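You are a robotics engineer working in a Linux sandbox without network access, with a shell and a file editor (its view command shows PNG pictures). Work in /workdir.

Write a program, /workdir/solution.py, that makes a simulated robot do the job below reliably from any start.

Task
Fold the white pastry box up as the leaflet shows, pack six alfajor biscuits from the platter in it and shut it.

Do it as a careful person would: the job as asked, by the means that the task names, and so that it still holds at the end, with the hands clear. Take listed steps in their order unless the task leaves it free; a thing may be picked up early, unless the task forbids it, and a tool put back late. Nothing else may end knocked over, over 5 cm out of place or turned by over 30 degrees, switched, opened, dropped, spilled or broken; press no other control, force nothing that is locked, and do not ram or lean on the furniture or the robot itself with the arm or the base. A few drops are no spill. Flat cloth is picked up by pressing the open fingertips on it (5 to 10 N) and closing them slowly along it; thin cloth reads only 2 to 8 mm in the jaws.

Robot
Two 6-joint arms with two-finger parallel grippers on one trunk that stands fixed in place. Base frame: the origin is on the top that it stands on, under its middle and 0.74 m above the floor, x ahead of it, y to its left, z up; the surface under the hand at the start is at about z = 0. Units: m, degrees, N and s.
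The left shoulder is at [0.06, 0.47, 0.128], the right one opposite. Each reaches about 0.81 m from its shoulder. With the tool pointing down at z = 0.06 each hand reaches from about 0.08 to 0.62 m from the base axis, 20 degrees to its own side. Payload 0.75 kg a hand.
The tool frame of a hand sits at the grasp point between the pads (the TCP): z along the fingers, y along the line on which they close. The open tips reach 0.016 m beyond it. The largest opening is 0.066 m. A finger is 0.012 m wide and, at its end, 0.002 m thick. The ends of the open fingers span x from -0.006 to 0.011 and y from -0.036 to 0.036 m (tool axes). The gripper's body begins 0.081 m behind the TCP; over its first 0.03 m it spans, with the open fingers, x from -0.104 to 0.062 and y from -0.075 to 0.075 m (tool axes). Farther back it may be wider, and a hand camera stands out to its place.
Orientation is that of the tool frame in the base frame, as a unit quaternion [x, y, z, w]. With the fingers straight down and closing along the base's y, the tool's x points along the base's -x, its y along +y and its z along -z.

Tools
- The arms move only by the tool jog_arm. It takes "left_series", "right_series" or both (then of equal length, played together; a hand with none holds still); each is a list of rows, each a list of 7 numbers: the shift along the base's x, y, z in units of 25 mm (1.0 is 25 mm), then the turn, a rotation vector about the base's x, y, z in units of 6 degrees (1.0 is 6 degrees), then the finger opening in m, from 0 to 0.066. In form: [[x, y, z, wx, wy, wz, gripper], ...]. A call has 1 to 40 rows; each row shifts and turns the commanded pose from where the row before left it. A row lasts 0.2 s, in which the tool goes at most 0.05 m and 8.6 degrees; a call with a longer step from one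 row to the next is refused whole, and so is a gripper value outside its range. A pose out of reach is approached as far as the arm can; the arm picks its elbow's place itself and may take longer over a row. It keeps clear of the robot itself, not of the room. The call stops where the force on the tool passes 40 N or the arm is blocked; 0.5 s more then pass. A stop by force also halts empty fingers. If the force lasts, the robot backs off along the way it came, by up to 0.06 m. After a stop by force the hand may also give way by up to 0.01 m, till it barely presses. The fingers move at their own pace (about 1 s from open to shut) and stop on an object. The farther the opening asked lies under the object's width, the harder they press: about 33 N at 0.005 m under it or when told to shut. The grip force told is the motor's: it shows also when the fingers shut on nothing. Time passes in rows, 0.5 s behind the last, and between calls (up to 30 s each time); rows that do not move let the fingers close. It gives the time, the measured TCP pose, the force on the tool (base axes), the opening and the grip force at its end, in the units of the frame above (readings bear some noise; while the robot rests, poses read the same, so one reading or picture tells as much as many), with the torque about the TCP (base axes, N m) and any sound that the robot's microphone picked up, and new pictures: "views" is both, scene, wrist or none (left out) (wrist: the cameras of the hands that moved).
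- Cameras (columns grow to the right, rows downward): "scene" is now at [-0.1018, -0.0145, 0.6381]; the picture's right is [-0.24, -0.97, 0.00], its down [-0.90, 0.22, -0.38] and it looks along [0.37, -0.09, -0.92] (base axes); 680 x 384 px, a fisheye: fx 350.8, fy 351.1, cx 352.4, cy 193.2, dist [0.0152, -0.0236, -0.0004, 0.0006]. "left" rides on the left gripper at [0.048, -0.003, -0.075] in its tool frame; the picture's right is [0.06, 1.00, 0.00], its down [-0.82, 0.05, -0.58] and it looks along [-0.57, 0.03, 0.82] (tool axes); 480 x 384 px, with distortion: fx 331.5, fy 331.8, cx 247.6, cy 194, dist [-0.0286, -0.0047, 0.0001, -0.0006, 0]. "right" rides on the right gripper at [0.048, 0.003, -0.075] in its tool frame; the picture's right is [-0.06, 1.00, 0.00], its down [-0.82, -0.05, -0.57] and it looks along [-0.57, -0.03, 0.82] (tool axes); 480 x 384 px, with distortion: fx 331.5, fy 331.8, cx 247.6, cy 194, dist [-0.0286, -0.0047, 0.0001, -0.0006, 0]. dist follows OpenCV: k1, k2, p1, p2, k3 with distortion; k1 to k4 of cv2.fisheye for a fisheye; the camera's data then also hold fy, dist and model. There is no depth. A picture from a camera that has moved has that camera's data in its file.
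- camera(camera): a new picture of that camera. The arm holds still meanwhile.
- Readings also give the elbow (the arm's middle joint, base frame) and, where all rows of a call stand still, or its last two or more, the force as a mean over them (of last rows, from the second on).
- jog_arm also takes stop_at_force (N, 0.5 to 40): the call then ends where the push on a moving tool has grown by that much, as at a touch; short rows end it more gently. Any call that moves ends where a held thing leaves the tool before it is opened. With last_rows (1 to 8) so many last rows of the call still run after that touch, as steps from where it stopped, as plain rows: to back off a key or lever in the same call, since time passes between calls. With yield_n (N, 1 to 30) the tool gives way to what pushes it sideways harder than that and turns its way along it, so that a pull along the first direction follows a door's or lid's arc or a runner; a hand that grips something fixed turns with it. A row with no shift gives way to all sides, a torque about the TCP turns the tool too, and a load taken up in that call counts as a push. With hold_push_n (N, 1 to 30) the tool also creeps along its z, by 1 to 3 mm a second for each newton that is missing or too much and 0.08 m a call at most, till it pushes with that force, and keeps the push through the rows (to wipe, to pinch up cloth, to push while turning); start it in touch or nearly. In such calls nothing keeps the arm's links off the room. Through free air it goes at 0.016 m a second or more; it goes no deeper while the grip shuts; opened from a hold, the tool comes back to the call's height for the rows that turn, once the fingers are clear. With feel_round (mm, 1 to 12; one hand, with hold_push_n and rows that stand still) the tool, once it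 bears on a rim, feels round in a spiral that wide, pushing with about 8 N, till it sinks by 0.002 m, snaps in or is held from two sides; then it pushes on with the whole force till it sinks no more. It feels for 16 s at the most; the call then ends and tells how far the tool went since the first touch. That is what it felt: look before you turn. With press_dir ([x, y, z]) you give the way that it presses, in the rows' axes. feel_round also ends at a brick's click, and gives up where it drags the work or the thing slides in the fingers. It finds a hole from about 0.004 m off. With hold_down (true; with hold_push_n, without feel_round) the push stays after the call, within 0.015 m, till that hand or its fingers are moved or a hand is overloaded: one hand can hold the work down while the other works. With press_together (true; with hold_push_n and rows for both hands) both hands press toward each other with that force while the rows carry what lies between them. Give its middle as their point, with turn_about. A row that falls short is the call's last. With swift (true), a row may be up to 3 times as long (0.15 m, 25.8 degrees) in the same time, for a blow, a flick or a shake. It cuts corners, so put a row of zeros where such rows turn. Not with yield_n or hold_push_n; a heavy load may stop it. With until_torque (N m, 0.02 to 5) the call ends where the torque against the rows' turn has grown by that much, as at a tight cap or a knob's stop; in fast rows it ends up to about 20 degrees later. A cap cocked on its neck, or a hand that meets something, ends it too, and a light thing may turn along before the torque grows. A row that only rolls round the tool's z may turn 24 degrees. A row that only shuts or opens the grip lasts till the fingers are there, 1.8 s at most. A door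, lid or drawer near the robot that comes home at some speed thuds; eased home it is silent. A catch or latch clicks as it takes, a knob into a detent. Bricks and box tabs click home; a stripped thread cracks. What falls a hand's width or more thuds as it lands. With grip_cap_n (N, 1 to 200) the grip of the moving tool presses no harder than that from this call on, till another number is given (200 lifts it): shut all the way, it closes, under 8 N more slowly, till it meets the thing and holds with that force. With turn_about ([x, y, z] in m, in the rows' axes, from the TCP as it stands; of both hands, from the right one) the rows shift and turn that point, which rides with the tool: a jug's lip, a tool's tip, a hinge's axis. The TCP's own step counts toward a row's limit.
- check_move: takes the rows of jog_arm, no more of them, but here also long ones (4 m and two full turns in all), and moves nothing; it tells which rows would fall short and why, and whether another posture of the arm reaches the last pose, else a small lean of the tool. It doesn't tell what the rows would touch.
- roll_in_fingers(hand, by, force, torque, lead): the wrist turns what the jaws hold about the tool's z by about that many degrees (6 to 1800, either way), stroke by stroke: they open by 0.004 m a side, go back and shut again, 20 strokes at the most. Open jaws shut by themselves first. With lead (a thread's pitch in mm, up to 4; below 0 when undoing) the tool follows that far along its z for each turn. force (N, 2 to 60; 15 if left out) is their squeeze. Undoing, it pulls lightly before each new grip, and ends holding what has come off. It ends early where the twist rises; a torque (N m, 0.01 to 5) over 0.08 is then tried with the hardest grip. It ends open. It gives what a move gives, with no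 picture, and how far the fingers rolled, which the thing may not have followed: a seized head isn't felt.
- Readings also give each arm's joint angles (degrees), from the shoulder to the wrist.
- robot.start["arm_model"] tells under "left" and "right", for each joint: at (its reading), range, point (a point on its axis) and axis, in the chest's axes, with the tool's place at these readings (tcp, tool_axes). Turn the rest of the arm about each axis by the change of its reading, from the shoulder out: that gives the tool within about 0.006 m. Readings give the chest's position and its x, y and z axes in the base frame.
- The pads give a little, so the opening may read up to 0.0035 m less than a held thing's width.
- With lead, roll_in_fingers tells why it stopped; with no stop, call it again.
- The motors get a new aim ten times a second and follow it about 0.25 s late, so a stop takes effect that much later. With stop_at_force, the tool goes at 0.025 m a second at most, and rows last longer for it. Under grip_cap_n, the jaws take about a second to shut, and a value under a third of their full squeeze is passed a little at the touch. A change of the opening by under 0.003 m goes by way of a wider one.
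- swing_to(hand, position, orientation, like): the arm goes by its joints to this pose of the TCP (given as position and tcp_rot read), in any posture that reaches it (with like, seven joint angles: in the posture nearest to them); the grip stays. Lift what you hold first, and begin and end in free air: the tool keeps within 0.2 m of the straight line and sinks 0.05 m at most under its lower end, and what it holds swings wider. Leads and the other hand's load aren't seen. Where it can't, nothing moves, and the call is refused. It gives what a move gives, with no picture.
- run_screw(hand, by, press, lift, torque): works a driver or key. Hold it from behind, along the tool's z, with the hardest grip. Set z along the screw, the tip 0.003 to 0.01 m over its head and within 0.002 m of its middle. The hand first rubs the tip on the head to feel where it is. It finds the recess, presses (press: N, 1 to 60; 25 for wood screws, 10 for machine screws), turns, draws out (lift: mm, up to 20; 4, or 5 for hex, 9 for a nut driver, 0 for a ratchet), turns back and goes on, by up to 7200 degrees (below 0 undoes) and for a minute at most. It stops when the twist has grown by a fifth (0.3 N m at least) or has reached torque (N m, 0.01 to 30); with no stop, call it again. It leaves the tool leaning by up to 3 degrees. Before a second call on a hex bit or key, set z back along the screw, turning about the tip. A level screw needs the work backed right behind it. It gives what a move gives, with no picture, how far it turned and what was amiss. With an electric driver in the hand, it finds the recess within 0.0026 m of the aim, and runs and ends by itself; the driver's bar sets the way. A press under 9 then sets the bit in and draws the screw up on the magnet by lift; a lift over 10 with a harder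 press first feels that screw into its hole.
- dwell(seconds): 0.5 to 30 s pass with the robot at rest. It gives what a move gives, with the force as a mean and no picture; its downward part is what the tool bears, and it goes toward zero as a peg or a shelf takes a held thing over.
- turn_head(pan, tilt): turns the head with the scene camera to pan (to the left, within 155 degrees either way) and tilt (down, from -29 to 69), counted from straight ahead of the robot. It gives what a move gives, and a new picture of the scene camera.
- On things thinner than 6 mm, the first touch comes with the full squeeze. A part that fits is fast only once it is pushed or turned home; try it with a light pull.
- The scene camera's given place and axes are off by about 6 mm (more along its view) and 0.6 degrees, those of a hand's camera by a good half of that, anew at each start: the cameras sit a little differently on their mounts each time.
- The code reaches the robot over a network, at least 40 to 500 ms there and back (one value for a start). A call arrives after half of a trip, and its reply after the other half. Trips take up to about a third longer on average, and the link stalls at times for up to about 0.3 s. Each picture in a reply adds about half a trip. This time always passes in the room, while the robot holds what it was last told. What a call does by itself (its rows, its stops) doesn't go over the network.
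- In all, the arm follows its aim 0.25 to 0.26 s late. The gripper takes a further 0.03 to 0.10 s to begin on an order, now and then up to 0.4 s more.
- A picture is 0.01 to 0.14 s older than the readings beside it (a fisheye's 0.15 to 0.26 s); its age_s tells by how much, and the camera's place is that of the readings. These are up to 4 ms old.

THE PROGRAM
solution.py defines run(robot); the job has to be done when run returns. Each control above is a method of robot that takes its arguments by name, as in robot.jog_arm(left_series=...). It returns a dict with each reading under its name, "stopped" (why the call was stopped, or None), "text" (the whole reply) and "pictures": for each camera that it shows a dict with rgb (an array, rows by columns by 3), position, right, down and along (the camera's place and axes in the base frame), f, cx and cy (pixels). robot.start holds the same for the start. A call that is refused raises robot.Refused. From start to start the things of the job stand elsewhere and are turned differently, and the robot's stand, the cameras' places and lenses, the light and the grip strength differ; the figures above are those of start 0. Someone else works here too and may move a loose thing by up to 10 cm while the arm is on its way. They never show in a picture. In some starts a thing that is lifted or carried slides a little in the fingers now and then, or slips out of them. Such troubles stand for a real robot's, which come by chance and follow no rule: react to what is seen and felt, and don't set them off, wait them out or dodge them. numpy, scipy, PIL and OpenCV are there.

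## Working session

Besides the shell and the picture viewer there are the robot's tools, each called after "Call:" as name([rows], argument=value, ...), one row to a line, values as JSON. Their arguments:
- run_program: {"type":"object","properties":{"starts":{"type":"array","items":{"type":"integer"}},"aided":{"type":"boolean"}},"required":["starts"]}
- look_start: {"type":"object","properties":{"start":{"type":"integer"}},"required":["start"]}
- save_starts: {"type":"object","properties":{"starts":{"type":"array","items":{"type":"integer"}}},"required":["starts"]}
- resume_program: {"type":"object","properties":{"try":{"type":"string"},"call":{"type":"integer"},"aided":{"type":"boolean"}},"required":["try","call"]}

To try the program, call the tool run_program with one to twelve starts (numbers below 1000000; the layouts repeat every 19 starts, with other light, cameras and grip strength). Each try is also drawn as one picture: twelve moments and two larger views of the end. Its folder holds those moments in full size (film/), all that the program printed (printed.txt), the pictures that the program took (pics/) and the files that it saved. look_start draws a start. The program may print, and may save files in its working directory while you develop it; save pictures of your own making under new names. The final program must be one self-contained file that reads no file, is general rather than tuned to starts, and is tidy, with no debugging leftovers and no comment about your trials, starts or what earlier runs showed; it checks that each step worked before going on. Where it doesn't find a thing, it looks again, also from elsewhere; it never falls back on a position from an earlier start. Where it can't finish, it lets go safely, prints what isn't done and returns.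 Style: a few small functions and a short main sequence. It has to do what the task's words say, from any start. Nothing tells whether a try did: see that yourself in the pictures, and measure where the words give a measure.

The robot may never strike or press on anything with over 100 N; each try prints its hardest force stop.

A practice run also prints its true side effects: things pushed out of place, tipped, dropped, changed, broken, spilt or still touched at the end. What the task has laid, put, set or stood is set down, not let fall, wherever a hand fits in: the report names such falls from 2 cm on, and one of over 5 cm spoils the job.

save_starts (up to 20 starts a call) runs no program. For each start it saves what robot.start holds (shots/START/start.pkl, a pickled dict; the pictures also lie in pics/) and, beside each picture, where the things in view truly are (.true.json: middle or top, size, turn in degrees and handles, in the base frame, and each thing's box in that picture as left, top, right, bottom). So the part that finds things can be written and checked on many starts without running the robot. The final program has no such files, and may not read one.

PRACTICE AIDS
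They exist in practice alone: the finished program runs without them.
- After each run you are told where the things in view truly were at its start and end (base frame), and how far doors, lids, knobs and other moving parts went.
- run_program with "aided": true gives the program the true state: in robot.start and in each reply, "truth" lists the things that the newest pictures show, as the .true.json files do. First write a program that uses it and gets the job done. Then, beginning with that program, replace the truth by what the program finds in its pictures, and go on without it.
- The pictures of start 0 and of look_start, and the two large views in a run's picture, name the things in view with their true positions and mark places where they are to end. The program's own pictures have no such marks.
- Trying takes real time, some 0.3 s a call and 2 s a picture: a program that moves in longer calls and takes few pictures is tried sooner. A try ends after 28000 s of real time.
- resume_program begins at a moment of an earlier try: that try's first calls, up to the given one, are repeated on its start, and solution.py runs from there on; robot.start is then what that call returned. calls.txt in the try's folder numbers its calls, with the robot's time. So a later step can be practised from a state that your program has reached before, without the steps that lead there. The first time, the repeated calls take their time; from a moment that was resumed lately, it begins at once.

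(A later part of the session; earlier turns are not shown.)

```bash
cd /workdir; cat src/c_see.py src/d_rig.py
```

```text
# ---------------------------------------------------------------- seeing

POLE = [[-.16 * z, 0, z, 46 if z == 0 else 30] for z in range(0, 500, 25)]
HAND_CAMERA, HAND_CAMERA_AXIS = np.array([48, 0, -75.]), np.array([-.574, 0, .818])     # in the tool frame
FINGER_AREAS = [[(0, 145), (152, 96), (178, 160), (95, 384), (0, 384)],
                [(480, 150), (370, 96), (338, 160), (430, 384), (480, 384)]]


class View:
    """A picture with its camera. The correction (shift and turn) is shared by all pictures of a camera."""

    def __init__(self, picture, mirror, correction, arms, carrier=None):
        self.lens, self.correction, self.carrier = picture, correction, carrier
        self.eye = mirror @ picture['position'] * 1000
        self.axes = mirror @ np.column_stack([picture['right'], picture['down'], picture['along']])
        self.rgb = cv2.GaussianBlur(picture['rgb'].astype(np.float32), (0, 0), .6) + 4
        self.blue = self.rgb[..., 2]
        self.open = np.ones(self.blue.shape, np.float32)
        self.screens = np.array(POLE + [ball for arm in arms if arm is not carrier for ball in arm.bulk()])
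        if carrier:
            self.reading = carrier.reading
            tcp, axes = chain(carrier.side, self.reading)[:2]
            self.eye, self.axes = (self.eye - tcp) @ axes, axes.T @ self.axes
            cv2.fillPoly(self.open, np.int32(FINGER_AREAS), 0)

    def on_mount(self):
        return self.eye + self.correction[:3], turn(self.correction[3:]) @ self.axes

    def camera(self):
        """Place and axes of the camera in the base frame."""
        eye, axes = self.on_mount()
        if not self.carrier:
            return eye, axes
        tcp, tool = chain(self.carrier.side, self.reading + self.carrier.zero)[:2]
        return tcp + tool @ eye, tool @ axes

    def pixels(self, points, camera=None):
        eye, axes = camera or self.camera()
        x, y, z = np.moveaxis((points - eye) @ axes, -1, 0)
        lens, k = self.lens, self.lens['dist']
        radius = np.hypot(x, y) + 1e-9
        if lens['model'] == 'fisheye':
            angle = np.arctan2(radius, z)
            scale = angle * np.polyval([*k[3::-1], 1], angle**2) / radius
            x, y = x * scale, y * scale
        else:
            z = np.maximum(z, radius / 2)
            x, y, square = x / z, y / z, (radius / z)**2
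            scale = np.polyval([k[4], k[1], k[0], 1], square) + 2 * (k[2] * y + k[3] * x)
            x, y = x * scale + k[3] * square, y * scale + k[2] * square
        return np.stack([lens['f'] * x + lens['cx'], lens['fy'] * y + lens['cy']], -1)

    def shows(self, points):
        """Which points are in the picture and not behind the robot."""
        eye = self.camera()[0]
        rays, shown = unit(points - eye), sample(self.open, self.pixels(points), 'constant') > .99
        for *centre, radius in self.screens:
            along = rays @ (centre - eye)
            shown &= (along < 0) | (size(centre - eye)**2 - along**2 > radius**2)
        return shown

    def contrast(self, points, across, camera=None):
        """How much brighter it is one step before the points than one step beyond them, all told."""
        inner, outer = (sample(self.blue, self.pixels(points + s * across, camera)) for s in (-1, 1))
        return np.clip(np.log(inner / outer), -.5, .5).sum(-1)

    def drops(self, points, across, reach, camera=None):
        """The fall in brightness across the edge at each point, in steps from -reach to reach pixels."""
        pixels = self.pixels(points, camera)
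        normals = unit(self.pixels(points + .2 * across, camera) - pixels)
        steps = np.arange(-reach - .75, reach + .76, .25)
        profile = sample(self.blue, pixels[:, None] + steps[:, None] * normals[:, None])
        inner, outer = profile[:, :-6], profile[:, 6:]
        level = cv2.blur(profile, (17, 1))[:, 3:-3]
        return (inner - outer) / np.maximum(level, .3 * np.median(profile)), steps[3:-3], pixels, normals

    def match(self, points, across, reach, camera=None):
        """Which points have an edge within reach, where in the picture, and its normal."""
        drops, steps, pixels, normals = self.drops(points, across, reach, camera)
        best = (drops * (1 - .4 * (steps / reach)**2)).argmax(1)
        rows = np.arange(len(points))
        for _ in range(3):
            near = np.clip(best[:, None] + [-1, 0, 1], 0, len(steps) - 1)
            best = near[rows, drops[rows[:, None], near].argmax(1)]
        found = (drops[rows, best] > .1) & (abs(steps[best]) < reach)
        return found, (pixels + steps[best, None] * normals)[found], normals[found]

    def from_above(self, middle, half, cell):
        """A level square of points around the middle, the picture laid on them, and which are in sight."""
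        steps = np.arange(-half, half + cell, cell)
        points = np.stack(np.meshgrid(steps, steps, 0, indexing='ij'), -1)[:, :, 0] + middle
        pixels = self.pixels(points).astype(np.float32)
        top = cv2.remap(self.rgb, pixels, None, cv2.INTER_LINEAR, borderMode=cv2.BORDER_REPLICATE)
        return points, top, self.shows(points)


def sample(image, pixels, mode='nearest'):
    return map_coordinates(image, [pixels[..., 1], pixels[..., 0]], order=1, mode=mode)


def visible_edges(box, view):
    points, across, panels = box.edges(view.camera()[0])
    shown = view.shows(points) & view.shows(points + 6 * across)
    return points[shown], across[shown], panels[shown]


def edge_misses(box, view, reach):
    """Pairs the box's rims with edges in the picture; gives a function for their distances in pixels."""
    points, across, _ = visible_edges(box, view)
    if not len(points):
        return lambda: np.zeros(0)
    found, pixels, normals = view.match(points, across, reach)
    local = (points[found] - box.at(0, 0, 0)) @ box.axes
    return lambda: ((view.pixels(local @ box.axes.T + box.at(0, 0, 0)) - pixels) * normals).sum(1)


def finger_rims():
    """Points on the outlines of the open fingers in the tool frame, and the way from each into the finger."""
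    rows = []
    for s in (-1, 1):
        for start, way, out, steps in (((6.9, 33 * s, 17), (-1, 0, 0), (0, -s, 1), (2, 3.4, 4.8, 6.2, 7.6)),
                                       ((6.9, 35.5 * s, 17), (.235, .306 * s, -1), (1, 0, 1), (2, 4, 6, 9, 12, 15)),
                                       ((-2.7, 33 * s, 17), (-.337, .087 * s, -1), (0, -s, 0), (2, 5, 8, 12, 16, 20))):
            normal = unit(np.cross(way, start - HAND_CAMERA))
            rows += [[*start + t * np.array(way), *-normal * np.sign(normal @ out)] for t in steps]
    return np.hsplit(np.array(rows), 2)


FINGER_RIMS, INTO_FINGERS = finger_rims()


def finger_misses(view, reach, weight=1):
    """As edge_misses, for the fingers in a hand camera's picture."""
    found, pixels, normals = view.match(FINGER_RIMS, INTO_FINGERS, reach, view.on_mount())
    return lambda: np.tile(((view.pixels(FINGER_RIMS[found], view.on_mount()) - pixels) * normals).sum(1), weight)


def seek(array, spread, score):
    """Adjusts an array in place by a narrowing random search for the best score(width of the search)."""
    random = np.random.default_rng(0)
    for width in (1.3, .7, .4, .2, .1):
        trials, scores = [array.copy(), *random.normal(array, spread * width, (300, len(array)))], []
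        for array[:] in trials:
            scores.append(score(width))
        array[:] = trials[np.argmax(scores)]


def solve(unknowns, misses, scale):
    """Adjusts arrays in place so that the misses vanish; unknowns lists (array, expected value, its spread)."""
    def residuals():
        return np.concatenate([miss() for miss in misses])
    cells = [(array, i) for array, _, _ in unknowns for i in range(len(array))]
    spread = np.concatenate([spread for _, _, spread in unknowns])
    start, columns = residuals(), []
    for (array, i), nudge in zip(cells, spread * 1e-4):
        array[i] += nudge
        columns.append((residuals() - start) * 1e4)
        array[i] -= nudge
    slope, step = np.array(columns).T, np.zeros(len(cells))
    off = np.concatenate([array - expected for array, expected, _ in unknowns]) / spread
    for _ in range(4):
        weights = .4 / scale / (1 + ((start + slope @ step) / scale)**2)
        step = -np.linalg.solve(slope.T * weights @ slope + np.eye(len(cells)), slope.T * weights @ start + off)
    for (array, i), change in zip(cells, step * spread):
        array[i] += change


def edge_share(box, view, reach=2):
    """The share of the box's edges that the picture shows where they should be."""
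    return (abs(edge_misses(box, view, reach)()) < reach / 2).sum() / max(40, len(visible_edges(box, view)[0]))


def track(box, view, reaches=(5, 3, 2, 2)):
    """Fits the box's pose to the picture. Gives the share of its edges that then agree."""
    for reach in reaches:
        solve([(box.pose, box.pose.copy(), [10, 10, 4])], [edge_misses(box, view, reach)], reach / 3)
    return edge_share(box, view)


def silhouette(box, eye, corner, cell, count):
    """How pale the box should look from the eye on a level grid: cut edges and the table are brown."""
    def cells(points):
        rays = points - eye
        return np.int32(8 / cell * ((eye - rays * eye[2] / rays[:, 2:])[:, :2] - corner[:2])[:, ::-1])
    image = np.zeros((count, count), np.uint8)
    faces = [(False, 0, 0, np.array([box.at(sign * x, y, 2) for x, y in SLOT])) for sign in (-1, 1)]
    for (axes, shift), (_, outline) in zip(box.frames().values(), PANELS.values()):
        points = shift + outline @ axes[:, :2].T + CARD / 2 * axes[:, 2]
        lit = (points[0] - eye) @ axes[:, 2] < 0 or axes[2, 2] < -.3
        faces.append((axes[2, 2] < .95, -size(points.mean(0) - eye), 255 if lit else 90, points))
    for raised, _, shade, points in sorted(faces, key=lambda face: face[:2]):
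        cv2.fillPoly(image, [cells(points)], shade, cv2.LINE_AA, 3)
        if raised:
            cv2.polylines(image, [cells(np.roll(points, -1, 0))], False, 0, 1, cv2.LINE_AA, 3)
    return np.float32(image) / 255


def gauge(box, view, choices):
    """From each list of ways that the box may be folded, takes the one that best explains the picture."""
    def score(angles):
        box.angle.update(angles)
        return np.vdot(silhouette(box, view.camera()[0], grid[0, 0], 1, len(grid)), evidence)
    grid, top, shown = view.from_above(box.at(0, 50, 0), 270, 1)
    tint = np.log(top[..., 0] / top[..., 2])
    evidence = (cv2.GaussianBlur(tint, (0, 0), 5) - tint) * shown
    for ways in choices:
        box.angle.update(max(ways, key=score))


def search(box, view):
    """Puts the box where its silhouette best covers pale card and leaves wood around it."""
    cell, margin, best = 4, 85, (-np.inf, None)
    grid, top, shown = view.from_above([220, 0, 0], 560, cell)
    tint = np.log(top[..., 0] / top[..., 2])
    table = shown & (abs(grid[..., 0] - 170) < 190) & (abs(grid[..., 1]) < 380)
    wood = np.percentile(tint[table], 75)
    bright = np.clip(top[..., 2] / np.median(top[table & (abs(tint - wood) < .1), 2]), 0, 1)
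    pale = np.clip((wood - .24 - tint) / .12, -1, 1)
    evidence = np.float32(np.where(pale > 0, pale * (2 * bright - 1), pale) * shown)
    evidence = cv2.copyMakeBorder(evidence, *[margin] * 4, cv2.BORDER_CONSTANT)
    for box.pose[2] in range(0, 360, 3):
        mask = np.float32(silhouette(box, view.camera()[0], box.pose[:2] - cell * margin, cell, 2 * margin + 1) > .6)
        border = cv2.dilate(mask, np.ones((9, 9))) - mask
        scores = cv2.matchTemplate(evidence, mask / mask.sum() - border / border.sum(), cv2.TM_CCORR)
        if scores.max() > best[0]:
            best = scores.max(), [*grid.reshape(-1, 3)[scores.argmax(), :2], box.pose[2]]
    box.pose[:] = best[1]


def find_biscuits(view, middle=(220, 0, 26), half=400, cell=1.5):
    """Biscuit tops at the middle's height: rows of x, y, z and how clear a circle each is, the clearest first."""
    grid, top, shown = view.from_above(middle, half, cell)
    along_x, along_y = np.gradient(cv2.GaussianBlur(np.log(top[..., 2]), (0, 0), 1 / cell), cell)
    slope = along_x + 1j * along_y
    field = slope**2 / (abs(slope)**2 + .035**2) * shown
    steps = np.arange(-int(26 / cell), int(26 / cell) + 1) * cell
    offsets = steps[:, None] + 1j * steps
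    ring = np.exp(-(abs(offsets) - 20)**2 / 3)
    ring = ring / ring.sum() * np.exp(2j * np.angle(offsets))
    score = cv2.filter2D(field.real, -1, ring.real) + cv2.filter2D(field.imag, -1, ring.imag)
    peaks = (score == cv2.dilate(score, np.ones(ring.shape))) & (score > .2)
    weight = np.maximum(score, 0)**6
    centres = cv2.blur(grid * weight[..., None], (3, 3))[peaks] / cv2.blur(weight, (3, 3))[peaks, None]
    return np.column_stack([centres, score[peaks]])[np.argsort(-score[peaks])]


# ---------------------------------------------------------------- the robot at the box

class Rig:
    """The two arms, the cameras and what is known of the box.

    The front hand is on the platter's side, where the box's front will be; the back hand is on the lid's side.
    """

    def __init__(self, robot, reply, flip=1):
        self.robot, self.reply, self.mirror = robot, reply, np.diag([1., flip, 1.])
        self.front, self.back = self.arms = Arm(1, self.mirror, reply), Arm(-1, self.mirror, reply)
        self.head = np.zeros(6)      # shift and turn of the scene camera
        self.box = Box([200, 0, 0])
        self.scene = None            # the latest view of the scene camera
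        self.clicks = 0              # heard so far
        self.effort = 0              # how much harder than at first the present step is tried

    def other(self, arm):
        return self.back if arm is self.front else self.front

    def play(self, paths, free=False, **options):
        """Takes the arms along their paths together. Free paths touch nothing."""
        count = max(map(len, paths.values()))
        full = [paths.get(arm) or arm.path(Aim(force=arm.force)) for arm in self.arms]
        for arm in paths:
            for aim in paths[arm]:
                joints_for(arm.side, aim.place - aim.axes @ FINGERTIP, aim.axes)
        done = slips = 0
        while done < count:
            rows, sources = [], []
            while done < count and len(rows) < 32:
                row = np.array([arm.row(path[min(done, len(path) - 1)]) for arm, path in zip(self.arms, full)])
                parts = int(max(size(row[:, :3]).max() / 1.95, size(row[:, 3:6]).max() / 1.4)) + 1
                row[:, :6] /= parts
                rows, sources, done = rows + [row] * parts, sources + [done] * parts, done + 1
            series = {arm.name + '_series': np.array(rows)[:, i].tolist() for i, arm in enumerate(self.arms)}
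            self.reply = self.robot.jog_arm(**series, **options)
            self.clicks += str(self.reply.get('heard')).count('click')
            stop = self.reply['stopped'] or ' '.join(key for key in self.reply if 'reach' in key)
            for arm in self.arms:
                arm.read(self.reply)
                if stop:
                    arm.sent = chain(arm.side, arm.reading)[:2]
            if 'left the tool' in stop and slips < 3:
                done, slips = sources[int(stop.split()[3]) - 1], slips + 1
            elif stop:
                for arm in self.arms:
                    arm.anchor()
                raise Trouble(stop)
        for arm in paths if free else ():
            arm.learn()

    def go(self, arm, *aims, step=25, swing=5.5, **options):
        self.play({arm: arm.path(*aims, step=step, swing=swing)}, **options)

    def together(self, aims, step=25, swing=5.5, **options):
        self.play({arm: arm.path(*aims[arm], step=step, swing=swing) for arm in aims}, **options)

    def travel(self, arm, place, axes, opening, height=72):
        """Aims that lead up to a clear height, over to the place and down to it."""
        start, start_axes = arm.planned()
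        ends = np.array([[*p[:2], max(height, p[2])] for p in (start, place)])
        first, last = (joints_for(arm.side, p - a @ FINGERTIP, a) for p, a in zip(ends, (start_axes, axes)))
        count = int(max(size(ends[1] - ends[0]) / 32, np.degrees(size(rotvec(axes @ start_axes.T))) / 7,
                        np.degrees(abs(last - first).max()) / 7.5)) + 1
        across = [Aim(ends[0] + t * (ends[1] - ends[0]), chain(arm.side, first + t * (last - first))[1], opening)
                  for t in np.arange(1, count + 1) / count]
        rise = [Aim(start + 6 * UP, rows=2), Aim(ends[0])] if start[2] < height - 6 else []
        return [*[Aim(rows=2)] * int(arm.force.any()), *rise, *across, Aim(place, rows=4)]

    def over(self, arm, place, axes, opening, height=72):
        self.go(arm, *self.travel(arm, place, axes, opening, height), step=35, swing=8, free=True)

    def lift(self, *arms, height=72):
        self.together({arm: [*[Aim(rows=2)] * int(arm.force.any()),
                             Aim(np.maximum(arm.planned()[0], [-np.inf, -np.inf, height]))] for arm in arms}, free=True)

    def park(self, *arms):
        """Takes hands out of each other's way and out of the scene camera's view of the box."""
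        aims = {}
        for arm in arms:
            axes = np.array([[0, -1., 0], [-1, 0, 0], [0, 0, -1]]) * [arm.side, arm.side, 1] * [-1, -1, 1]
            place = np.array([280, 280 if arm is self.front else -370, 150.])
            aims[arm] = self.travel(arm, place, axes, 40, max(72, arm.planned()[0][2]))
        self.together(aims, step=35, swing=8, free=True)

    def view(self, arm=None):
        """A new picture of the scene camera, or of an arm's hand camera."""
        name = arm.name if arm else 'scene'
        picture = self.robot.camera(camera=name)['pictures'][name]
        return View(picture, self.mirror, arm.mount if arm else self.head, self.arms, arm)

    def find_box(self, *choices):
        """Brings the box's pose up to date, searching the whole table if it isn't where it was, and gauges it."""
        box, pose, angles = self.box, self.box.pose.copy(), dict(self.box.angle)
        for attempt in range(3):
            self.scene = self.view()
            for lost in (False, True):
                if lost:
                    search(box, self.scene)
                share = track(box, self.scene, (6, 4, 3, 2, 2))
                for _ in range(2 if choices else 0):
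                    gauge(box, self.scene, choices)
                    share = track(box, self.scene, (4, 3, 2, 2))
                if share > .48 - .05 * lost - .07 * attempt:
                    return
                box.pose[:], box.angle = pose, dict(angles)
            self.park(*self.arms)
        raise Trouble('the box is not to be seen')

    def let_go(self):
        """Opens hands that grip something and draws them back the way the fingers point."""
        self.together({arm: [Aim(opening=min(66, arm.width + 30 * (arm.width > arm.opening + 1)), rows=4),
                             Aim(arm.planned()[0] - 55 * arm.planned()[1][:, 2])] for arm in self.arms}, step=15)

    def attempt(self, action, *arguments, choices=()):
        """Does an action as far as it goes, takes both hands away and looks at the box. Tells if it ran to its end."""
        finished = False
        for count in range(4):
            try:
                if count:
                    self.let_go()
                else:
                    action(self, *arguments)
                    finished = True
                self.lift(*self.arms)
                self.park(*self.arms)
                break
            except Trouble as trouble:
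                print(f'{action.__name__}: {trouble}')
        self.find_box(*choices)
        return finished

    def look_at(self, arm, point, distance, axes):
        """A picture of a point from the hand camera, with the fingers open."""
        self.over(arm, point + axes @ (FINGERTIP - HAND_CAMERA - distance * HAND_CAMERA_AXIS), axes, 66, height=62)
        return self.view(arm)
```

```bash
cd /workdir; cat src/e_prep.py src/f_fold.py
```

```text
# ---------------------------------------------------------------- getting ready

FIRST_PLACE = np.array([186, -140, 180.])      # x, y, yaw of the box while its far side is folded
FAR_LIMIT = 392                                # the box is kept nearer than this, on the table and off the leaflet

# Views of the flat blank: spot for the front hand and for the back hand, distance, and the arguments of Box.tool.
SURVEY = [((40, -60), (40, 80), 290, (0, 1), 10, (0, 1), (1, 0)),
          ((0, -40), (0, 20), 330, (0, 1), 5, (1, 0), (0, 1)),
          ((-40, -60), (-40, 100), 290, (0, 1), 10, (0, 1), (-1, 0)),
          ((-90, -120), (-80, 180), 180, (0, 1), 10, (0, 1), (-1, 0)),
          ((-90, -100), (-90, 10), 210, (0, 1), 38, (0, 1), (-1, 0)),
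          ((-95, 90), (-95, -90), 240, (0, 1), 30, (1, 0), (0, 1)),
          ((-95, -90), (-95, 100), 190, (-1, 0), 20, (1, 0), (0, 1)),
          ((80, -90), (80, 100), 190, (1, 0), 20, (1, 0), (0, 1)),
          ((80, -120), (80, 125), 180, (0, 1), 10, (0, 1), (1, 0))]
ZERO_SPREAD = np.radians([.7, .6, .7, 2, 2, 3])
MOUNT_SPREAD = np.array([3.3, 2, 3.3, *np.radians([.35] * 3)])
HEAD_SPREAD = np.array([5, 5, 8, *np.radians([.5] * 3)])


def begin(robot):
    """Clears the view, finds the platter's side and the flat blank."""
    rig = Rig(robot, robot.start)
    rig.park(*rig.arms)
    robot.turn_head(pan=0, tilt=64)
    rig.find_box()
    x, y, yaw = rig.box.pose
    if np.median(find_biscuits(rig.scene)[:5, 1]) < y:
        rig = Rig(robot, rig.reply, flip=-1)
        rig.box.pose[:] = x, -y, 180 - yaw
        rig.park(*rig.arms)
        rig.find_box()
    return rig


def survey(rig, arm, count):
    """Pictures of the blank from one hand, and their mean, in which only the fingers stay sharp."""
    nominal, way, views = Box(FIRST_PLACE), np.array([1, arm.side]), []
    for *spots, distance, toward, lean, closing, camera in SURVEY[:count]:
        axes = nominal.tool(toward * way, lean, closing, camera * way)
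        views.append(rig.look_at(arm, nominal.at(*spots[arm is rig.back], 0), distance, axes))
    rig.park(arm)
    fingers = copy(views[0])
    fingers.blue = np.mean([view.blue for view in views], 0)
    return views, fingers


def align_roughly(box, arm, views, fingers):
    """First guesses for a hand camera's place on its mount and for the arm's zero errors."""
    seek(arm.mount[:3], MOUNT_SPREAD[:3],
         lambda width: fingers.contrast(FINGER_RIMS, INTO_FINGERS * (.6 + 1.5 * width), fingers.on_mount()))
    for reach in (10, 6, 4, 3):
        solve([(arm.mount, 0, MOUNT_SPREAD)], [finger_misses(fingers, reach)], reach / 3)
    edges = [(view, *visible_edges(box, view)[:2]) for view in views[:3]]
    seek(arm.zero, ZERO_SPREAD,
         lambda width: sum(view.contrast(points[::2], across[::2] * (2 + 8 * width)) for view, points, across in edges))


def calibrate(rig, count):
    """Fits the cameras' places and the joints' zero errors to so many pictures a hand of the flat blank."""
    box = rig.box
    for _ in range(3):
        views, hands, unknowns = [rig.scene], [], [(box.pose, box.pose.copy(), [10, 10, 4]), (rig.head, 0, HEAD_SPREAD)]
        for arm in rig.arms:
            own, fingers = survey(rig, arm, count)
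            align_roughly(box, arm, own, fingers)
            views, hands = views + own, hands + [fingers]
            unknowns += [(arm.zero, 0, ZERO_SPREAD), (arm.mount, 0, MOUNT_SPREAD)]
            for reach in (14, 10, 7, 5, 3, 3, 2):
                solve(unknowns, [edge_misses(box, view, reach) for view in views]
                      + [finger_misses(view, 3, weight=3 * count) for view in hands], reach / 3)
            arm.rezero()
        share = [edge_share(box, view, 3) for view in views[1:]]
        pose = box.pose.copy()
        rig.find_box()
        if min(np.mean(share[:count]), np.mean(share[count:])) > .6 and size(box.pose - pose) < 2:
            return
    raise Trouble('the hand cameras do not agree on where the blank lies')


def platter_edge(view):
    """How near to the box's side of the table the platter comes."""
    biscuits = find_biscuits(view)[:6]
    biscuits = biscuits[biscuits[:, 3] > .6 * biscuits[0, 3], :2]
    centre, (width, length), angle = cv2.minAreaRect(np.float32(biscuits))
    return cv2.boxPoints((centre, (width + 76, length + 76), angle))[:, 1].min()


def clear_of(edge, box, pose):
    """The nearest pose with this yaw in which the box keeps off the platter and the far limit."""
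    reach = ((box.rims()[0] - box.at(0, 0, 0)) @ box.axes @ yawed(pose[2]).T).max(0)
    return np.minimum(pose, [FAR_LIMIT - reach[0], edge - 12 - reach[1], np.inf])


def drag(rig, poses, spots):
    """Presses the box with both hands at these spots of it and slides it through the poses."""
    def place(arm, pose):
        return Box(pose).at(*spots[arm], CARD)
    box, way = rig.box, [rig.box.pose.copy(), *poses]
    axes = {arm: Box(FIRST_PLACE).tool((0, arm.side), 22, (0, 1), (-1, 0)) for arm in rig.arms}
    rig.together({arm: rig.travel(arm, place(arm, box.pose) + 10 * UP, axes[arm], 0) for arm in rig.arms},
                 step=35, swing=8, free=True)
    rig.together({arm: [Aim(place(arm, box.pose), rows=2), Aim(force=-12 * UP)] for arm in rig.arms})
    rig.together({arm: [Aim(place(arm, pose), force=-12 * UP + 6 * unit(place(arm, pose) - place(arm, last) + 1e-6),
                            rows=max(size(place(a, pose) - place(a, last)) for a in rig.arms) // 12 + 1)
                        for last, pose in zip(way, way[1:])] for arm in rig.arms}, step=12)
    box.pose[:] = way[-1]


def press_spots(box, poses):
    """Where the hands press to slide the box through the poses: far apart, and where the arms have room."""
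    def cramp(spot, side):
        places = tracks[spot]
        span = size(places - [60, 470 * side])
        return np.maximum(0, [140 - places[:, 0], places[:, 0] - 330, span - 610, 235 - span]).sum(0).max()

    def merit(pair):
        apart = tracks[pair[0]] - tracks[pair[1]]
        return (min(size(apart[0]), 260) + 2 * min(apart[:, 1].min(), 120)
                - 4 * cramp(pair[0], 1) - 4 * cramp(pair[1], -1))
    spots = [(0, -6), (0, 160), (0, 215)]
    if not any(box.angle.values()):
        spots += [(s * x, y) for s in (-1, 1) for x, y in ((55, -145), (55, -92), (115, -88), (117, 0), (115, 90), (60, 165))]
    tracks = {spot: np.array([Box(pose).at(*spot, 0)[:2] for pose in [box.pose, *poses]]) for spot in spots}
    return max(permutations(spots, 2), key=merit)


def bring_box(rig, goal):
    """Slides the box to the goal, stroke by stroke, unless it is there."""
    box = rig.box
    for stroke in range(9):
        edge = platter_edge(rig.scene)
        box.pose[2] = goal[2] + wrap(box.pose[2] - goal[2])
        miss = clear_of(edge, box, goal) - box.pose
        if abs(miss[0]) < 7 + stroke and abs(miss[1]) < 10 + stroke and abs(miss[2]) < 4 + stroke / 2:
            return
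        swing = np.clip(1.15 * miss[2], -45, 45)
        poses = [clear_of(edge, box, [*goal[:2], box.pose[2] + t * swing]) for t in np.linspace(0, 1, 6)]
        rig.attempt(drag, poses, dict(zip(rig.arms, press_spots(box, poses))))
    raise Trouble('the box does not slide to the working place')


# ---------------------------------------------------------------- folding the tray

SIDES = {'far': -1, 'near': 1}
FRONT_WAYS = [dict(zip(('front wall', 'wall top', 'inner wall'), angles)) for angles in (
    (0, 0, 0), (15, 0, 0), (30, 2, 2), (42, 2, 2), (48, 25, 3), (50, 45, 10), (52, 55, 38), (90, 80, 99))]


def hold(rig, arm, spot, axes, opening=0, force=26):
    """Presses the box on the table at a spot of it, till the arm reads about this force."""
    rig.over(arm, rig.box.at(*spot, CARD + 7), axes, opening, height=68)
    rig.go(arm, Aim(rig.box.at(*spot, CARD), rows=2), Aim(force=-(force - 11) * UP))
    for _ in range(2):
        if abs(force - arm.felt[2]) > 3:
            rig.go(arm, Aim(force=arm.force - np.clip(force - arm.felt[2], -8, 8) * UP))


def peel(rig, name, length, along, inward, push=17, top=32, opening=66, camera=(0, -1)):
    """Pushes on the edge of a flat panel with one fingertip and raises it till it stays a little off the table."""
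    def at(angle, gap=0, push=0, lift=0, rows=1):
        fold = turn(np.radians(angle) * np.cross(out, up))
        return Aim(hinge + fold @ ((length + gap) * out) + (arm.table - CARD / 2) * up + opening / 2 * across,
                   axes, opening, fold @ (lift * up - push * out), rows)
    arm, holder, held, push = rig.back, rig.front, rig.front.force, push + 2 * rig.effort
    hinge, out, up = rig.box.hinge(name, along)
    axes = rig.box.tool(inward, 12, inward, camera)
    across, arm.table = -axes[:, 1] * np.sign(axes[:, 1] @ out), 0
    rig.over(arm, at(0, gap=7).place + 7 * up, axes, opening)
    rig.go(arm, at(0, gap=6.5, lift=-4, rows=3))
    arm.table = np.clip(arm.measured()[0][2] - arm.planned()[0][2], -2, 4)
    rig.together({arm: [at(0, push=push, lift=-3 - rig.effort, rows=5)],
                  holder: [Aim(force=held + push / 2 * out, rows=5)]})
    rig.go(arm, at(0, push=push, lift=2, rows=4), *[at(a, push=push, lift=3) for a in np.arange(4, top + 1, 4)])
    rig.together({arm: [Aim(rows=4), at(top, gap=10)], holder: [Aim(force=held, rows=4)]})


def behind(hinge, angle, radius, axes, force=0, gap=0, rows=1):
    """The aim that has the shut fingertips behind a panel when it stands at this angle."""
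    point, out, up = hinge
    normal = up * cos(angle) - out * sin(angle)
    back = CARD / 2 + gap + abs(normal @ axes[:, :2]) @ [5.75, 2]
    return Aim(point + radius * (out * cos(angle) + up * sin(angle)) - back * normal, axes, 0, force * normal, rows)


def bend(rig, name, length, axes, top, along=0, slow=1):
    """Gets under a raised panel and folds it to the top angle, of which it keeps about half."""
    arm, hinge = rig.back, rig.box.hinge(name, along)
    point, out, up = hinge
    low = point + (arm.table + .7) * up
    rig.over(arm, low + (length + 9) * out + up, axes, 0)
    rig.go(arm, Aim(low + (length + 4) * out, rows=2), Aim(low + (length - 4) * out, force=-3 * out, rows=2))
    rig.go(arm, *[behind(hinge, a, length - min(9, 2 + a / 3), axes, 6) for a in range(15, 91, 15)])
    rig.go(arm, *[behind(hinge, a, length - 9, axes, np.interp(a, [130, 150, 175], [6, 12, 16]), rows=slow if a > 130 else 1)
                  for a in np.arange(top, 90, -6)[::-1]])
    rig.go(arm, *[behind(hinge, a, length - 12, axes, gap=3) for a in np.linspace(top, .45 * top, 8)[1:]])
    rig.box.angle[name] = .547 * min(top, 172) - 4.4


def fold_side(rig, side):
    box, sign, name = rig.box, SIDES[side], side + ' side'
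    hold(rig, rig.front, (-44 * sign, -15), box.tool((0, 1), 25, (1, 0), (0, 1)), opening=30)
    if box.angle[name] < 22:
        peel(rig, name, 50.4, 5, (-sign, 0))
    bend(rig, name, 50.4, box.tool((-sign, 0), 20, (1, 0), (0, -1)), 158, along=35, slow=4)
    box.angle.update({side + ' front ear': -30, side + ' back ear': -30})


def fold_ear(rig, side, end):
    """Sweeps an ear round with a low fingertip, the hand leaning so that nothing else of it touches."""
    def axes(angle):
        lean = [-sign * np.interp(angle, [-40, 10, 45, 110], [0, 25, 22, 0]),
                np.interp(angle, [-40, 45], [20, 25]) if end == 'front'
                else -np.interp(angle, [-40, 45, 90, 140], [3, 22, 20, 3])]
        return box.tool(lean, size(lean), (0, 1), (-1 if end == 'front' else -sign, 0))

    def at(angle, posture, **options):
        hinge = box.hinge(name, sign * np.interp(angle, [-40, 20, 90], [3, -13, -7]))
        return behind(hinge, angle, np.interp(angle, [-40, 30], [40, 49]), axes(posture), **options)
    box, sign, name, top = rig.box, SIDES[side], f'{side} {end} ear', 168
    arm, holder = rig.arms if end == 'front' else rig.arms[::-1]
    spot, toward, lean = ((-50 * sign, 22), .4, 17) if end == 'front' else ((-44 * sign, -40), .25, 33)
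    hold(rig, holder, spot, box.tool((toward * sign, holder.side), lean, (0, 1), (-sign, 0)), force=21)
    rig.over(arm, *at(-80, -80)[:3])
    rig.go(arm, *[at(a, a, force=2) for a in np.linspace(-60, 60, 9)])
    rig.go(arm, *[at(a, a, force=2) for a in np.linspace(60, top, 9)[1:]])
    rig.go(arm, *[at(a, 180, gap=3) for a in np.linspace(top, 80, 6)[1:]])
    box.angle[name] = .547 * top - 4.4


def square_sides(rig):
    """Pushes both sides upright again; folding the ears has spread them."""
    box = rig.box
    work = {rig.back: (box.hinge('far side'), box.tool((1, 0), 9, (0, 1), (-1, 0))),
            rig.front: (box.hinge('near side'), box.tool((-1, 1.5), 20, (0, 1), (-1, 0)))}
    for arm, (hinge, axes) in work.items():
        rig.over(arm, *behind(hinge, 62, 42, axes, gap=11)[:3])
    rig.together({arm: [behind(hinge, a, 38, axes, 2) for a in (70, 78, 86, 93, 93)] for arm, (hinge, axes) in work.items()})
    rig.together({arm: [behind(hinge, a, 38, axes, gap=2) for a in (88, 80, 70)] for arm, (hinge, axes) in work.items()})
    box.angle.update({'far side': 87, 'near side': 87})


def front_finger(box, out, up, lean, opening=0, force=(0, 0), rows=1):
    """The aim that has the upper fingertip so far out and up from the front wall's hinge."""
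    hinge, *plane = box.hinge('front wall', 10)
    return Aim(hinge + ([out, up] - opening / 2 * heading(180 - lean)) @ plane,
               box.tool((0, 1), lean, (0, 1), (-1, 0)), opening, np.asarray(force) @ plane, rows)


def on_far_side(box, tilt=0, opening=0, force=0, rows=1):
    """The aim that has the fingers astride the far side, with the tray's front tipped up by so many degrees."""
    heel, tipped = box.at(0, 66.8, 0), turn(np.radians(-tilt) * box.axes[:, 0])
    return Aim(heel + tipped @ (box.at(-90, 22, 28) - heel) + tilt * UP,
               tipped @ box.tool((0, -1), 22, (1, 0), (0, 1)), opening, -force * UP, rows)


def raise_front(rig):
    """The back hand tips the tray, so that the front hand gets under the flat strip and swings it up."""
    def under(wall):
        lean = np.interp(wall, [42, 78], [45, 25])
        return front_finger(box, *103 * heading(wall) - 26 * heading(106 - lean) + [2, 0], lean)
    box, front, back = rig.box, rig.front, rig.back
    rig.go(back, on_far_side(box, 11 + 2 * rig.effort, rows=5))
    rig.over(front, *front_finger(box, 118, 24, 45)[:3])
    rig.go(front, front_finger(box, 90, 22, 45, rows=3), under(30))
    rig.together({front: [under(wall) for wall in (33, 36, 39, 42)],
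                  back: [on_far_side(box, rows=4), on_far_side(box, force=8)]})
    rig.go(front, *[under(wall) for wall in range(48, 79, 6)], front_finger(box, 2, 75, 25, 54, rows=5))


def roll_front(rig, tips):
    """Rolls the inner wall over the ears with the upper finger, then pinches its foot to the front wall."""
    box, arm = rig.box, rig.front
    rig.go(arm, *[front_finger(box, *tip, 25, 54, (-3, -1)) for tip in (*tips, (-34, 60), (-43, 53))], step=12)
    for stage in ((-45, 40, 22, 50), (-41, 27, 17, 44), (-36, 15, 11, 38), (-30, 6, 5, 32), (-20, 4, 3, 22), (-9, 4, 2, 10)):
        rig.go(arm, front_finger(box, *stage, (0, -6 - rig.effort), rows=2))
    rig.go(arm, Aim(opening=0, force=arm.force, rows=3))
    box.angle.update(FRONT_WAYS[-1 if 5 < arm.width < 13 else -2])
    rig.go(arm, Aim(rows=2), Aim(opening=50, rows=3))


def fold_front(rig):
    box, front, back = rig.box, rig.front, rig.back
    rig.over(back, *on_far_side(box, opening=40)[:3])
    rig.go(back, on_far_side(box, rows=6))
    if box.angle['wall top'] < 20:
        raise_front(rig)
        roll_front(rig, ((-5, 74), (-10, 73), (-15, 70), (-24, 66)))
    else:
        rig.go(back, on_far_side(box, force=8))
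        rig.over(front, *front_finger(box, 55, 62, 25, 54)[:3], height=90)
        roll_front(rig, ((0, 66), (-20, 64)))
    rig.lift(front)
    rig.go(back, Aim(opening=30, rows=4))


def press_front(rig):
    """Presses the front wall down till its tabs click into the floor."""
    box, arm, x = rig.box, rig.front, (0, -45, 45)[rig.effort % 3]
    rig.over(arm, box.at(x, -61, 66), box.tool((0, 1), 12, (1, 0), (0, 1)), 0)
    rig.go(arm, Aim(box.at(x, -61, 54), rows=3), Aim(force=-12 * UP, rows=3))
    rig.go(arm, Aim(force=-24 * UP, rows=3))
    rig.go(arm, Aim(rows=2), Aim(box.at(x, -64, 66)), Aim(box.at(x, -120, 76)))
```

```bash
cd /workdir; cat src/g_lid.py src/h_pack.py src/z_main.py
```

```text
# ---------------------------------------------------------------- the lid

def fold_wing(rig, side):
    box, sign, name = rig.box, SIDES[side], side + ' wing'
    hold(rig, rig.front, (-20 * sign, 165), box.tool((0, 1), 35, (1, 0), (0, 1)), opening=24)
    if box.angle[name] < 22:
        peel(rig, name, 41.7, 10.5, (-sign, 0), top=36)
    bend(rig, name, 41.7, box.tool((-sign, 0), 20, (1, 0), (0, -1)), 176, along=25.5)


def upright(box, lean, way=-1):
    """Tool axes that lean and close in the box's lengthwise plane, pointing to its front (-1) or its back (1)."""
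    return box.tool((0, way), lean, (0, 1), (-1, 0))


def fold_flap(rig):
    box = rig.box
    hold(rig, rig.front, (0, 155), upright(box, 31, 1))
    if box.angle['flap'] < 22:
        peel(rig, 'flap', 42, 0, (0, -1), push=15, top=40, opening=30, camera=(-1, 0))
    bend(rig, 'flap', 42, upright(box, 30), 98)


def lid_point(wall, lid, length=122.5):
    """The point (y, z) so far along the lid, for these angles of the back wall and the lid."""
    return [66.8, CARD / 2] + 50 * heading(wall) + length * heading(wall + lid)


def lift_lid(rig):
    """Lifts the lid by its flap, so that it stays far enough off the table for a finger."""
    def grip(wall, lid, flap, opening=0, out=0, rows=1):
        tip = lid_point(wall, lid) + (20 + out) * heading(wall + lid + flap)
        return Aim(box.at(0, *tip), upright(box, 90 - wall - lid - flap), opening, rows=rows)
    box, arm, flap = rig.box, rig.back, rig.box.angle['flap']
    rig.over(arm, *grip(0, 0, flap, 26, out=30)[:3])
    rig.go(arm, grip(0, 0, flap, 26))
    rig.go(arm, grip(0, 0, flap, rows=4))
    for quarter in np.linspace(0, 1, 13)[1:].reshape(4, 3):
        rig.go(arm, *[grip(46 * t, 18 * t, flap - 8 * t) for t in quarter], step=15)
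    rig.go(arm, *[grip(21 + 25 * t, 6 + 12 * t, flap - 8 * t) for t in (.8, .6, .4, .2, 0)])
    rig.go(arm, grip(21, 6, flap, 26, rows=3), grip(21, 6, flap, 26, out=32))
    box.angle.update({'back wall': 21, 'lid': 6})


def raise_back(rig):
    """Pushes the back wall upright from under the lid; let go, it comes about half way back."""
    def at(wall, lid, lean, force=0, gap=0):
        face = max(107 - lean, wall + lid)
        normal = heading(face + 90)
        tip = lid_point(wall, lid) - 59 * heading(face) - (3.5 + gap) * normal
        return Aim(box.at(0, *tip), upright(box, lean), 0, box.axes @ [0, *force * normal])
    box, arm = rig.box, rig.back
    hold(rig, rig.front, (0, -6), upright(box, 25, 1))
    if box.angle['back wall'] < 15:
        lift_lid(rig)
    wall, lid = box.angle['back wall'], box.angle['lid']
    rig.over(arm, box.at(0, 235, 135), upright(box, 30), 0, height=135)
    rig.go(arm, Aim(box.at(0, 262, 75), upright(box, 53)), at(wall, lid, 53, gap=18), at(wall, lid, 53, gap=4))
    for stage in ((33, 6, 56, 2), (45, 9, 58, 2), (58, 10, 55, 3), (72, 11, 52, 4), (84, 12, 50, 5), (90, 12, 50, 6)):
        rig.go(arm, at(*stage), step=10)
    rig.go(arm, *[at(*stage, gap=2) for stage in ((75, 10, 50), (60, 7, 54), (45, 3, 58), (36, 0, 58))], step=15)
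    rig.go(arm, Aim(box.at(0, 225, 90), upright(box, 50)), Aim(box.at(0, 255, 110), upright(box, 25)))
    box.angle.update({'back wall': 41, 'lid': 3})


def push_lid(box, wall, lid, length, lean, force=0, gap=0, rows=1):
    """The aim that has the upper of the open fingers against the outside of the lid."""
    normal = heading(max(107 - lean, wall + lid) + 90)
    back = CARD / 2 + gap + 2 * (wall + lid + lean < 180)
    tip = lid_point(wall, lid, length) - back * normal + 33 * heading(-lean)
    return Aim(box.at(0, *tip), upright(box, lean), 66, box.axes @ [0, *force * normal], rows)


def straddle_lid(box, lid, force=2):
    """The aim that has one finger on the upright back wall and the other on the lid."""
    low, along = np.array([68.5, 42]), heading(90 + lid)
    start = lid_point(90, lid, 0) + CARD / 2 * heading(lid) - low
    span = start + along * (np.sqrt((start @ along)**2 + 66**2 - start @ start) - start @ along)
    return Aim(box.at(0, *low + span / 2), upright(box, np.degrees(np.arctan2(span[1], -span[0]))), 66,
               box.axes @ [0, *force * heading(180 + lid)], 2)


def press_flap(box, lid, flap, radius, force=0, gap=0):
    """The aim that has the fingertips on the outside of the flap while the back wall is upright."""
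    normal = heading(180 + lid + flap)
    tip = lid_point(90, lid) + radius * heading(90 + lid + flap) - (CARD + gap) * normal
    return Aim(box.at(0, *tip), box.tool((0, 1), 55, (1, 0), (0, 1)), 44, box.axes @ [0, *force * normal], 2)


def shut_lid(rig):
    """The back hand swings the lid over while the front hand first holds the box and then tucks the flap in."""
    box, front, back = rig.box, rig.front, rig.back
    wall, lid, flap = (box.angle[name] for name in ('back wall', 'lid', 'flap'))
    rig.over(front, box.at(0, -60, 65), box.tool((0, 1), 45, (1, 0), (0, 1)), 44, height=80)
    rig.go(front, Aim(box.at(0, -60, 57), rows=2), Aim(force=-22 * UP))
    rig.over(back, box.at(0, 255, 110), upright(box, 25), 66, height=110)
    rig.go(back, Aim(box.at(0, 225, 80), upright(box, 50)), push_lid(box, wall, lid, 66, 59, gap=10, rows=4),
           push_lid(box, wall, lid, 62, 59))
    for stage in ((58, 8, 62, 59, 2), (72, 12, 62, 59, 3), (84, 16, 62, 56, 4), (90, 24, 61, 52, 4),
                  (90, 38, 61, 47, 3), (90, 48, 60, 42, 3)):
        rig.go(back, push_lid(box, *stage), step=10)
    rig.go(back, straddle_lid(box, 55))
    ready = press_flap(box, 55, flap, 32, gap=10)
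    rig.go(front, Aim(rows=2), Aim(box.at(0, -95, 70)), Aim(box.at(0, -100, 125), ready.axes), ready)
    for lid, *stage in ((55, flap, 32, 0), (55, 68, 31, 2), (55, 85, 29, 4), (58, 100, 27, 5), (64, 102, 26, 5),
                        (70, 102, 25, 5), (74, 100, 24, 5)):
        rig.together({front: [press_flap(box, lid, *stage)], back: [straddle_lid(box, lid)]})
    rig.go(front, Aim(front.planned()[0] + box.axes @ [0, -25, 12], rows=3))
    for lid in (80, 85, 91):
        rig.go(back, straddle_lid(box, lid, 5))
    rig.go(back, Aim(rows=3))
    box.angle.update({'back wall': 89, 'lid': 93, 'flap': 86})


# ---------------------------------------------------------------- packing

# Where each biscuit goes in the box, the way the fingers close there and how far the hand leans off the side wall.
BEDS = ((-54, 27, 0, 10), (54, 27, 0, -10), (-54, -23, 0, 10), (54, -23, 0, -10), (0, 27, 30, 0), (0, -23, 30, 0))
BISCUIT = 18         # height
PLATTER = 8          # height of its bottom


def packed(rig):
    """The places (x, y) in the box of the biscuits that the front hand's camera sees in it."""
    box = rig.box
    view = rig.look_at(rig.front, box.at(0, 0, 20), 240, box.tool((1, 0), 28, (0, 1), (-1, 0)))
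    seen = find_biscuits(view, box.at(0, 0, CARD + BISCUIT), half=115, cell=1)
    places = ((seen[:, :3] - box.at(0, 0, 0)) @ box.axes)[:, :2]
    return places[(abs(places) < [74, 50]).all(1) & (seen[:, 3] > .3)][:6]


def loose_biscuits(rig, count):
    """The tops of so many biscuits outside the box, on the platter or on the table, the nearest first."""
    seen = find_biscuits(rig.scene)
    seen = seen[np.isinf(rig.box.first_hit(rig.scene.camera()[0], seen[:, :3])) & (seen[:, 3] > .35)][:count, :3]
    return seen[np.argsort(size(seen - rig.box.at(0, 0, 0)))]


def pick(rig, top):
    """Takes a biscuit up gently and gives the place where the fingertips had it."""
    arm, axes = rig.front, Box(FIRST_PLACE).tool((1, 0), 0, (1, 0), (0, 1))
    rig.over(arm, np.array([*top[:2], 46]), axes, 66, height=66)
    seen = find_biscuits(rig.view(arm), top, half=45, cell=.75)
    if not len(seen) or size(seen[0, :2] - top[:2]) > 25 or seen[0, 3] < .35:
        raise Trouble('the biscuit is no longer where it was')
    place = seen[0, :3] - 12 * UP
    rig.go(arm, Aim(place + 22 * UP, opening=58, rows=2), Aim(place, rows=3), free=True)
    rig.go(arm, Aim(opening=0), Aim(rows=3), grip_cap_n=3.5)
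    return place, axes


def check_held(arm):
    if not 35 < arm.width < 46:
        raise Trouble('the biscuit is not in the fingers')


def set_down(rig, place, axes):
    """Carries the held biscuit to where the fingertips are at this place and lets go of it."""
    arm = rig.front
    check_held(arm)
    rig.over(arm, place + 22 * UP, axes, 0, height=66)
    check_held(arm)
    rig.go(arm, Aim(place, rows=4), free=True)
    rig.go(arm, Aim(opening=46), Aim(), Aim(place - 22 * axes[:, 2], rows=2), Aim(place - 56 * axes[:, 2]))


def fill_beds(rig, inside):
    """Moves loose biscuits to the beds that are free; one that can't be laid there goes back."""
    beds = [bed for bed in BEDS if (size(inside - bed[:2]) > 38).all()]
    for top, (x, y, yaw, lean) in zip(loose_biscuits(rig, 6 - len(inside)), beds):
        origin = pick(rig, top)
        try:
            set_down(rig, rig.box.at(x, y, 9.5 + .3 * abs(lean)), rig.box.tool((-1, 0), lean, heading(yaw), (0, 1)))
        except Trouble:
            set_down(rig, *origin)
            raise


def pack(rig):
    inside = np.zeros((0, 2))
    for _ in range(7):
        rig.attempt(fill_beds, inside)
        inside = packed(rig)
        if len(inside) == 6:
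            return rig.go(rig.front, Aim(), grip_cap_n=200)
        rig.park(rig.front)
    raise Trouble(f'{len(inside)} biscuits are in the box')
# ---------------------------------------------------------------- the job

# Where the box is worked on (x, y, yaw), so that both hands have room.
TRAY_PLACE, WING_PLACE, LID_PLACE = np.array([[228, -140, 180.], [185, -22, 180], [235, -22, 187]])
LID_WAYS = [{'back wall': wall, 'lid': lid} for wall in range(1, 92, 4) for lid in range(1, wall + 14, 4)]


def sweep(name):
    """The ways that one panel may stand."""
    return [{name: angle} for angle in range(-45 if 'ear' in name else 0, 112, 3)]


def work(rig, place, action, arguments, least, *choices):
    """Repeats an action, with the box at this place, till a picture shows the panels at their least angles."""
    rig.effort = 0
    for _ in range(5):
        if place is not None:
            bring_box(rig, place)
        finished = rig.attempt(action, *arguments, choices=choices or [sweep(name) for name in least])
        if all(rig.box.angle[name] >= angle for name, angle in least.items()):
            return
        rig.effort += 1 if finished else -1
    raise Trouble(f'the {" and the ".join(least)} will not stay folded')


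def fold_tray(rig):
    for side, place in (('far', FIRST_PLACE), ('near', TRAY_PLACE)):
        work(rig, place, fold_side, [side], {f'{side} side': 70})
    for end in ('back', 'front'):
        for side in SIDES:
            ear = f'{side} {end} ear'
            work(rig, TRAY_PLACE, fold_ear, [side, end], {ear: 70}, sweep(f'{side} side'), sweep(ear))
    work(rig, TRAY_PLACE, square_sides, [], {'far side': 76, 'near side': 76})
    rig.clicks = 0
    work(rig, TRAY_PLACE, fold_front, [], {'inner wall': 90}, FRONT_WAYS)
    rig.box.angle.update({f'{side} {part}': 90 for side in SIDES for part in ('side', 'front ear')})
    for rig.effort in range(3):
        if rig.clicks < 2:
            rig.attempt(press_front)


def fold_lid(rig):
    for side in SIDES:
        work(rig, WING_PLACE, fold_wing, [side], {f'{side} wing': 80})
    work(rig, LID_PLACE, fold_flap, [], {'flap': 30})
    work(rig, LID_PLACE, raise_back, [], {'back wall': 30}, LID_WAYS)


def shut(rig):
    work(rig, None, shut_lid, [], {'back wall': 80, 'lid': 80}, LID_WAYS)


def get_ready(rig):
    calibrate(rig, 3)
    bring_box(rig, FIRST_PLACE)
    calibrate(rig, len(SURVEY))


def run(robot):
    left = [get_ready, fold_tray, fold_lid, pack, shut]
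    try:
        rig = begin(robot)
        while left:
            left[0](rig)
            left.pop(0)
        print('The box is folded, packed with six biscuits and shut.')
    except Trouble as trouble:
        print(f'Stopped: {trouble}. Not done: {", ".join(step.__name__.replace("_", " ") for step in left)}.')
```

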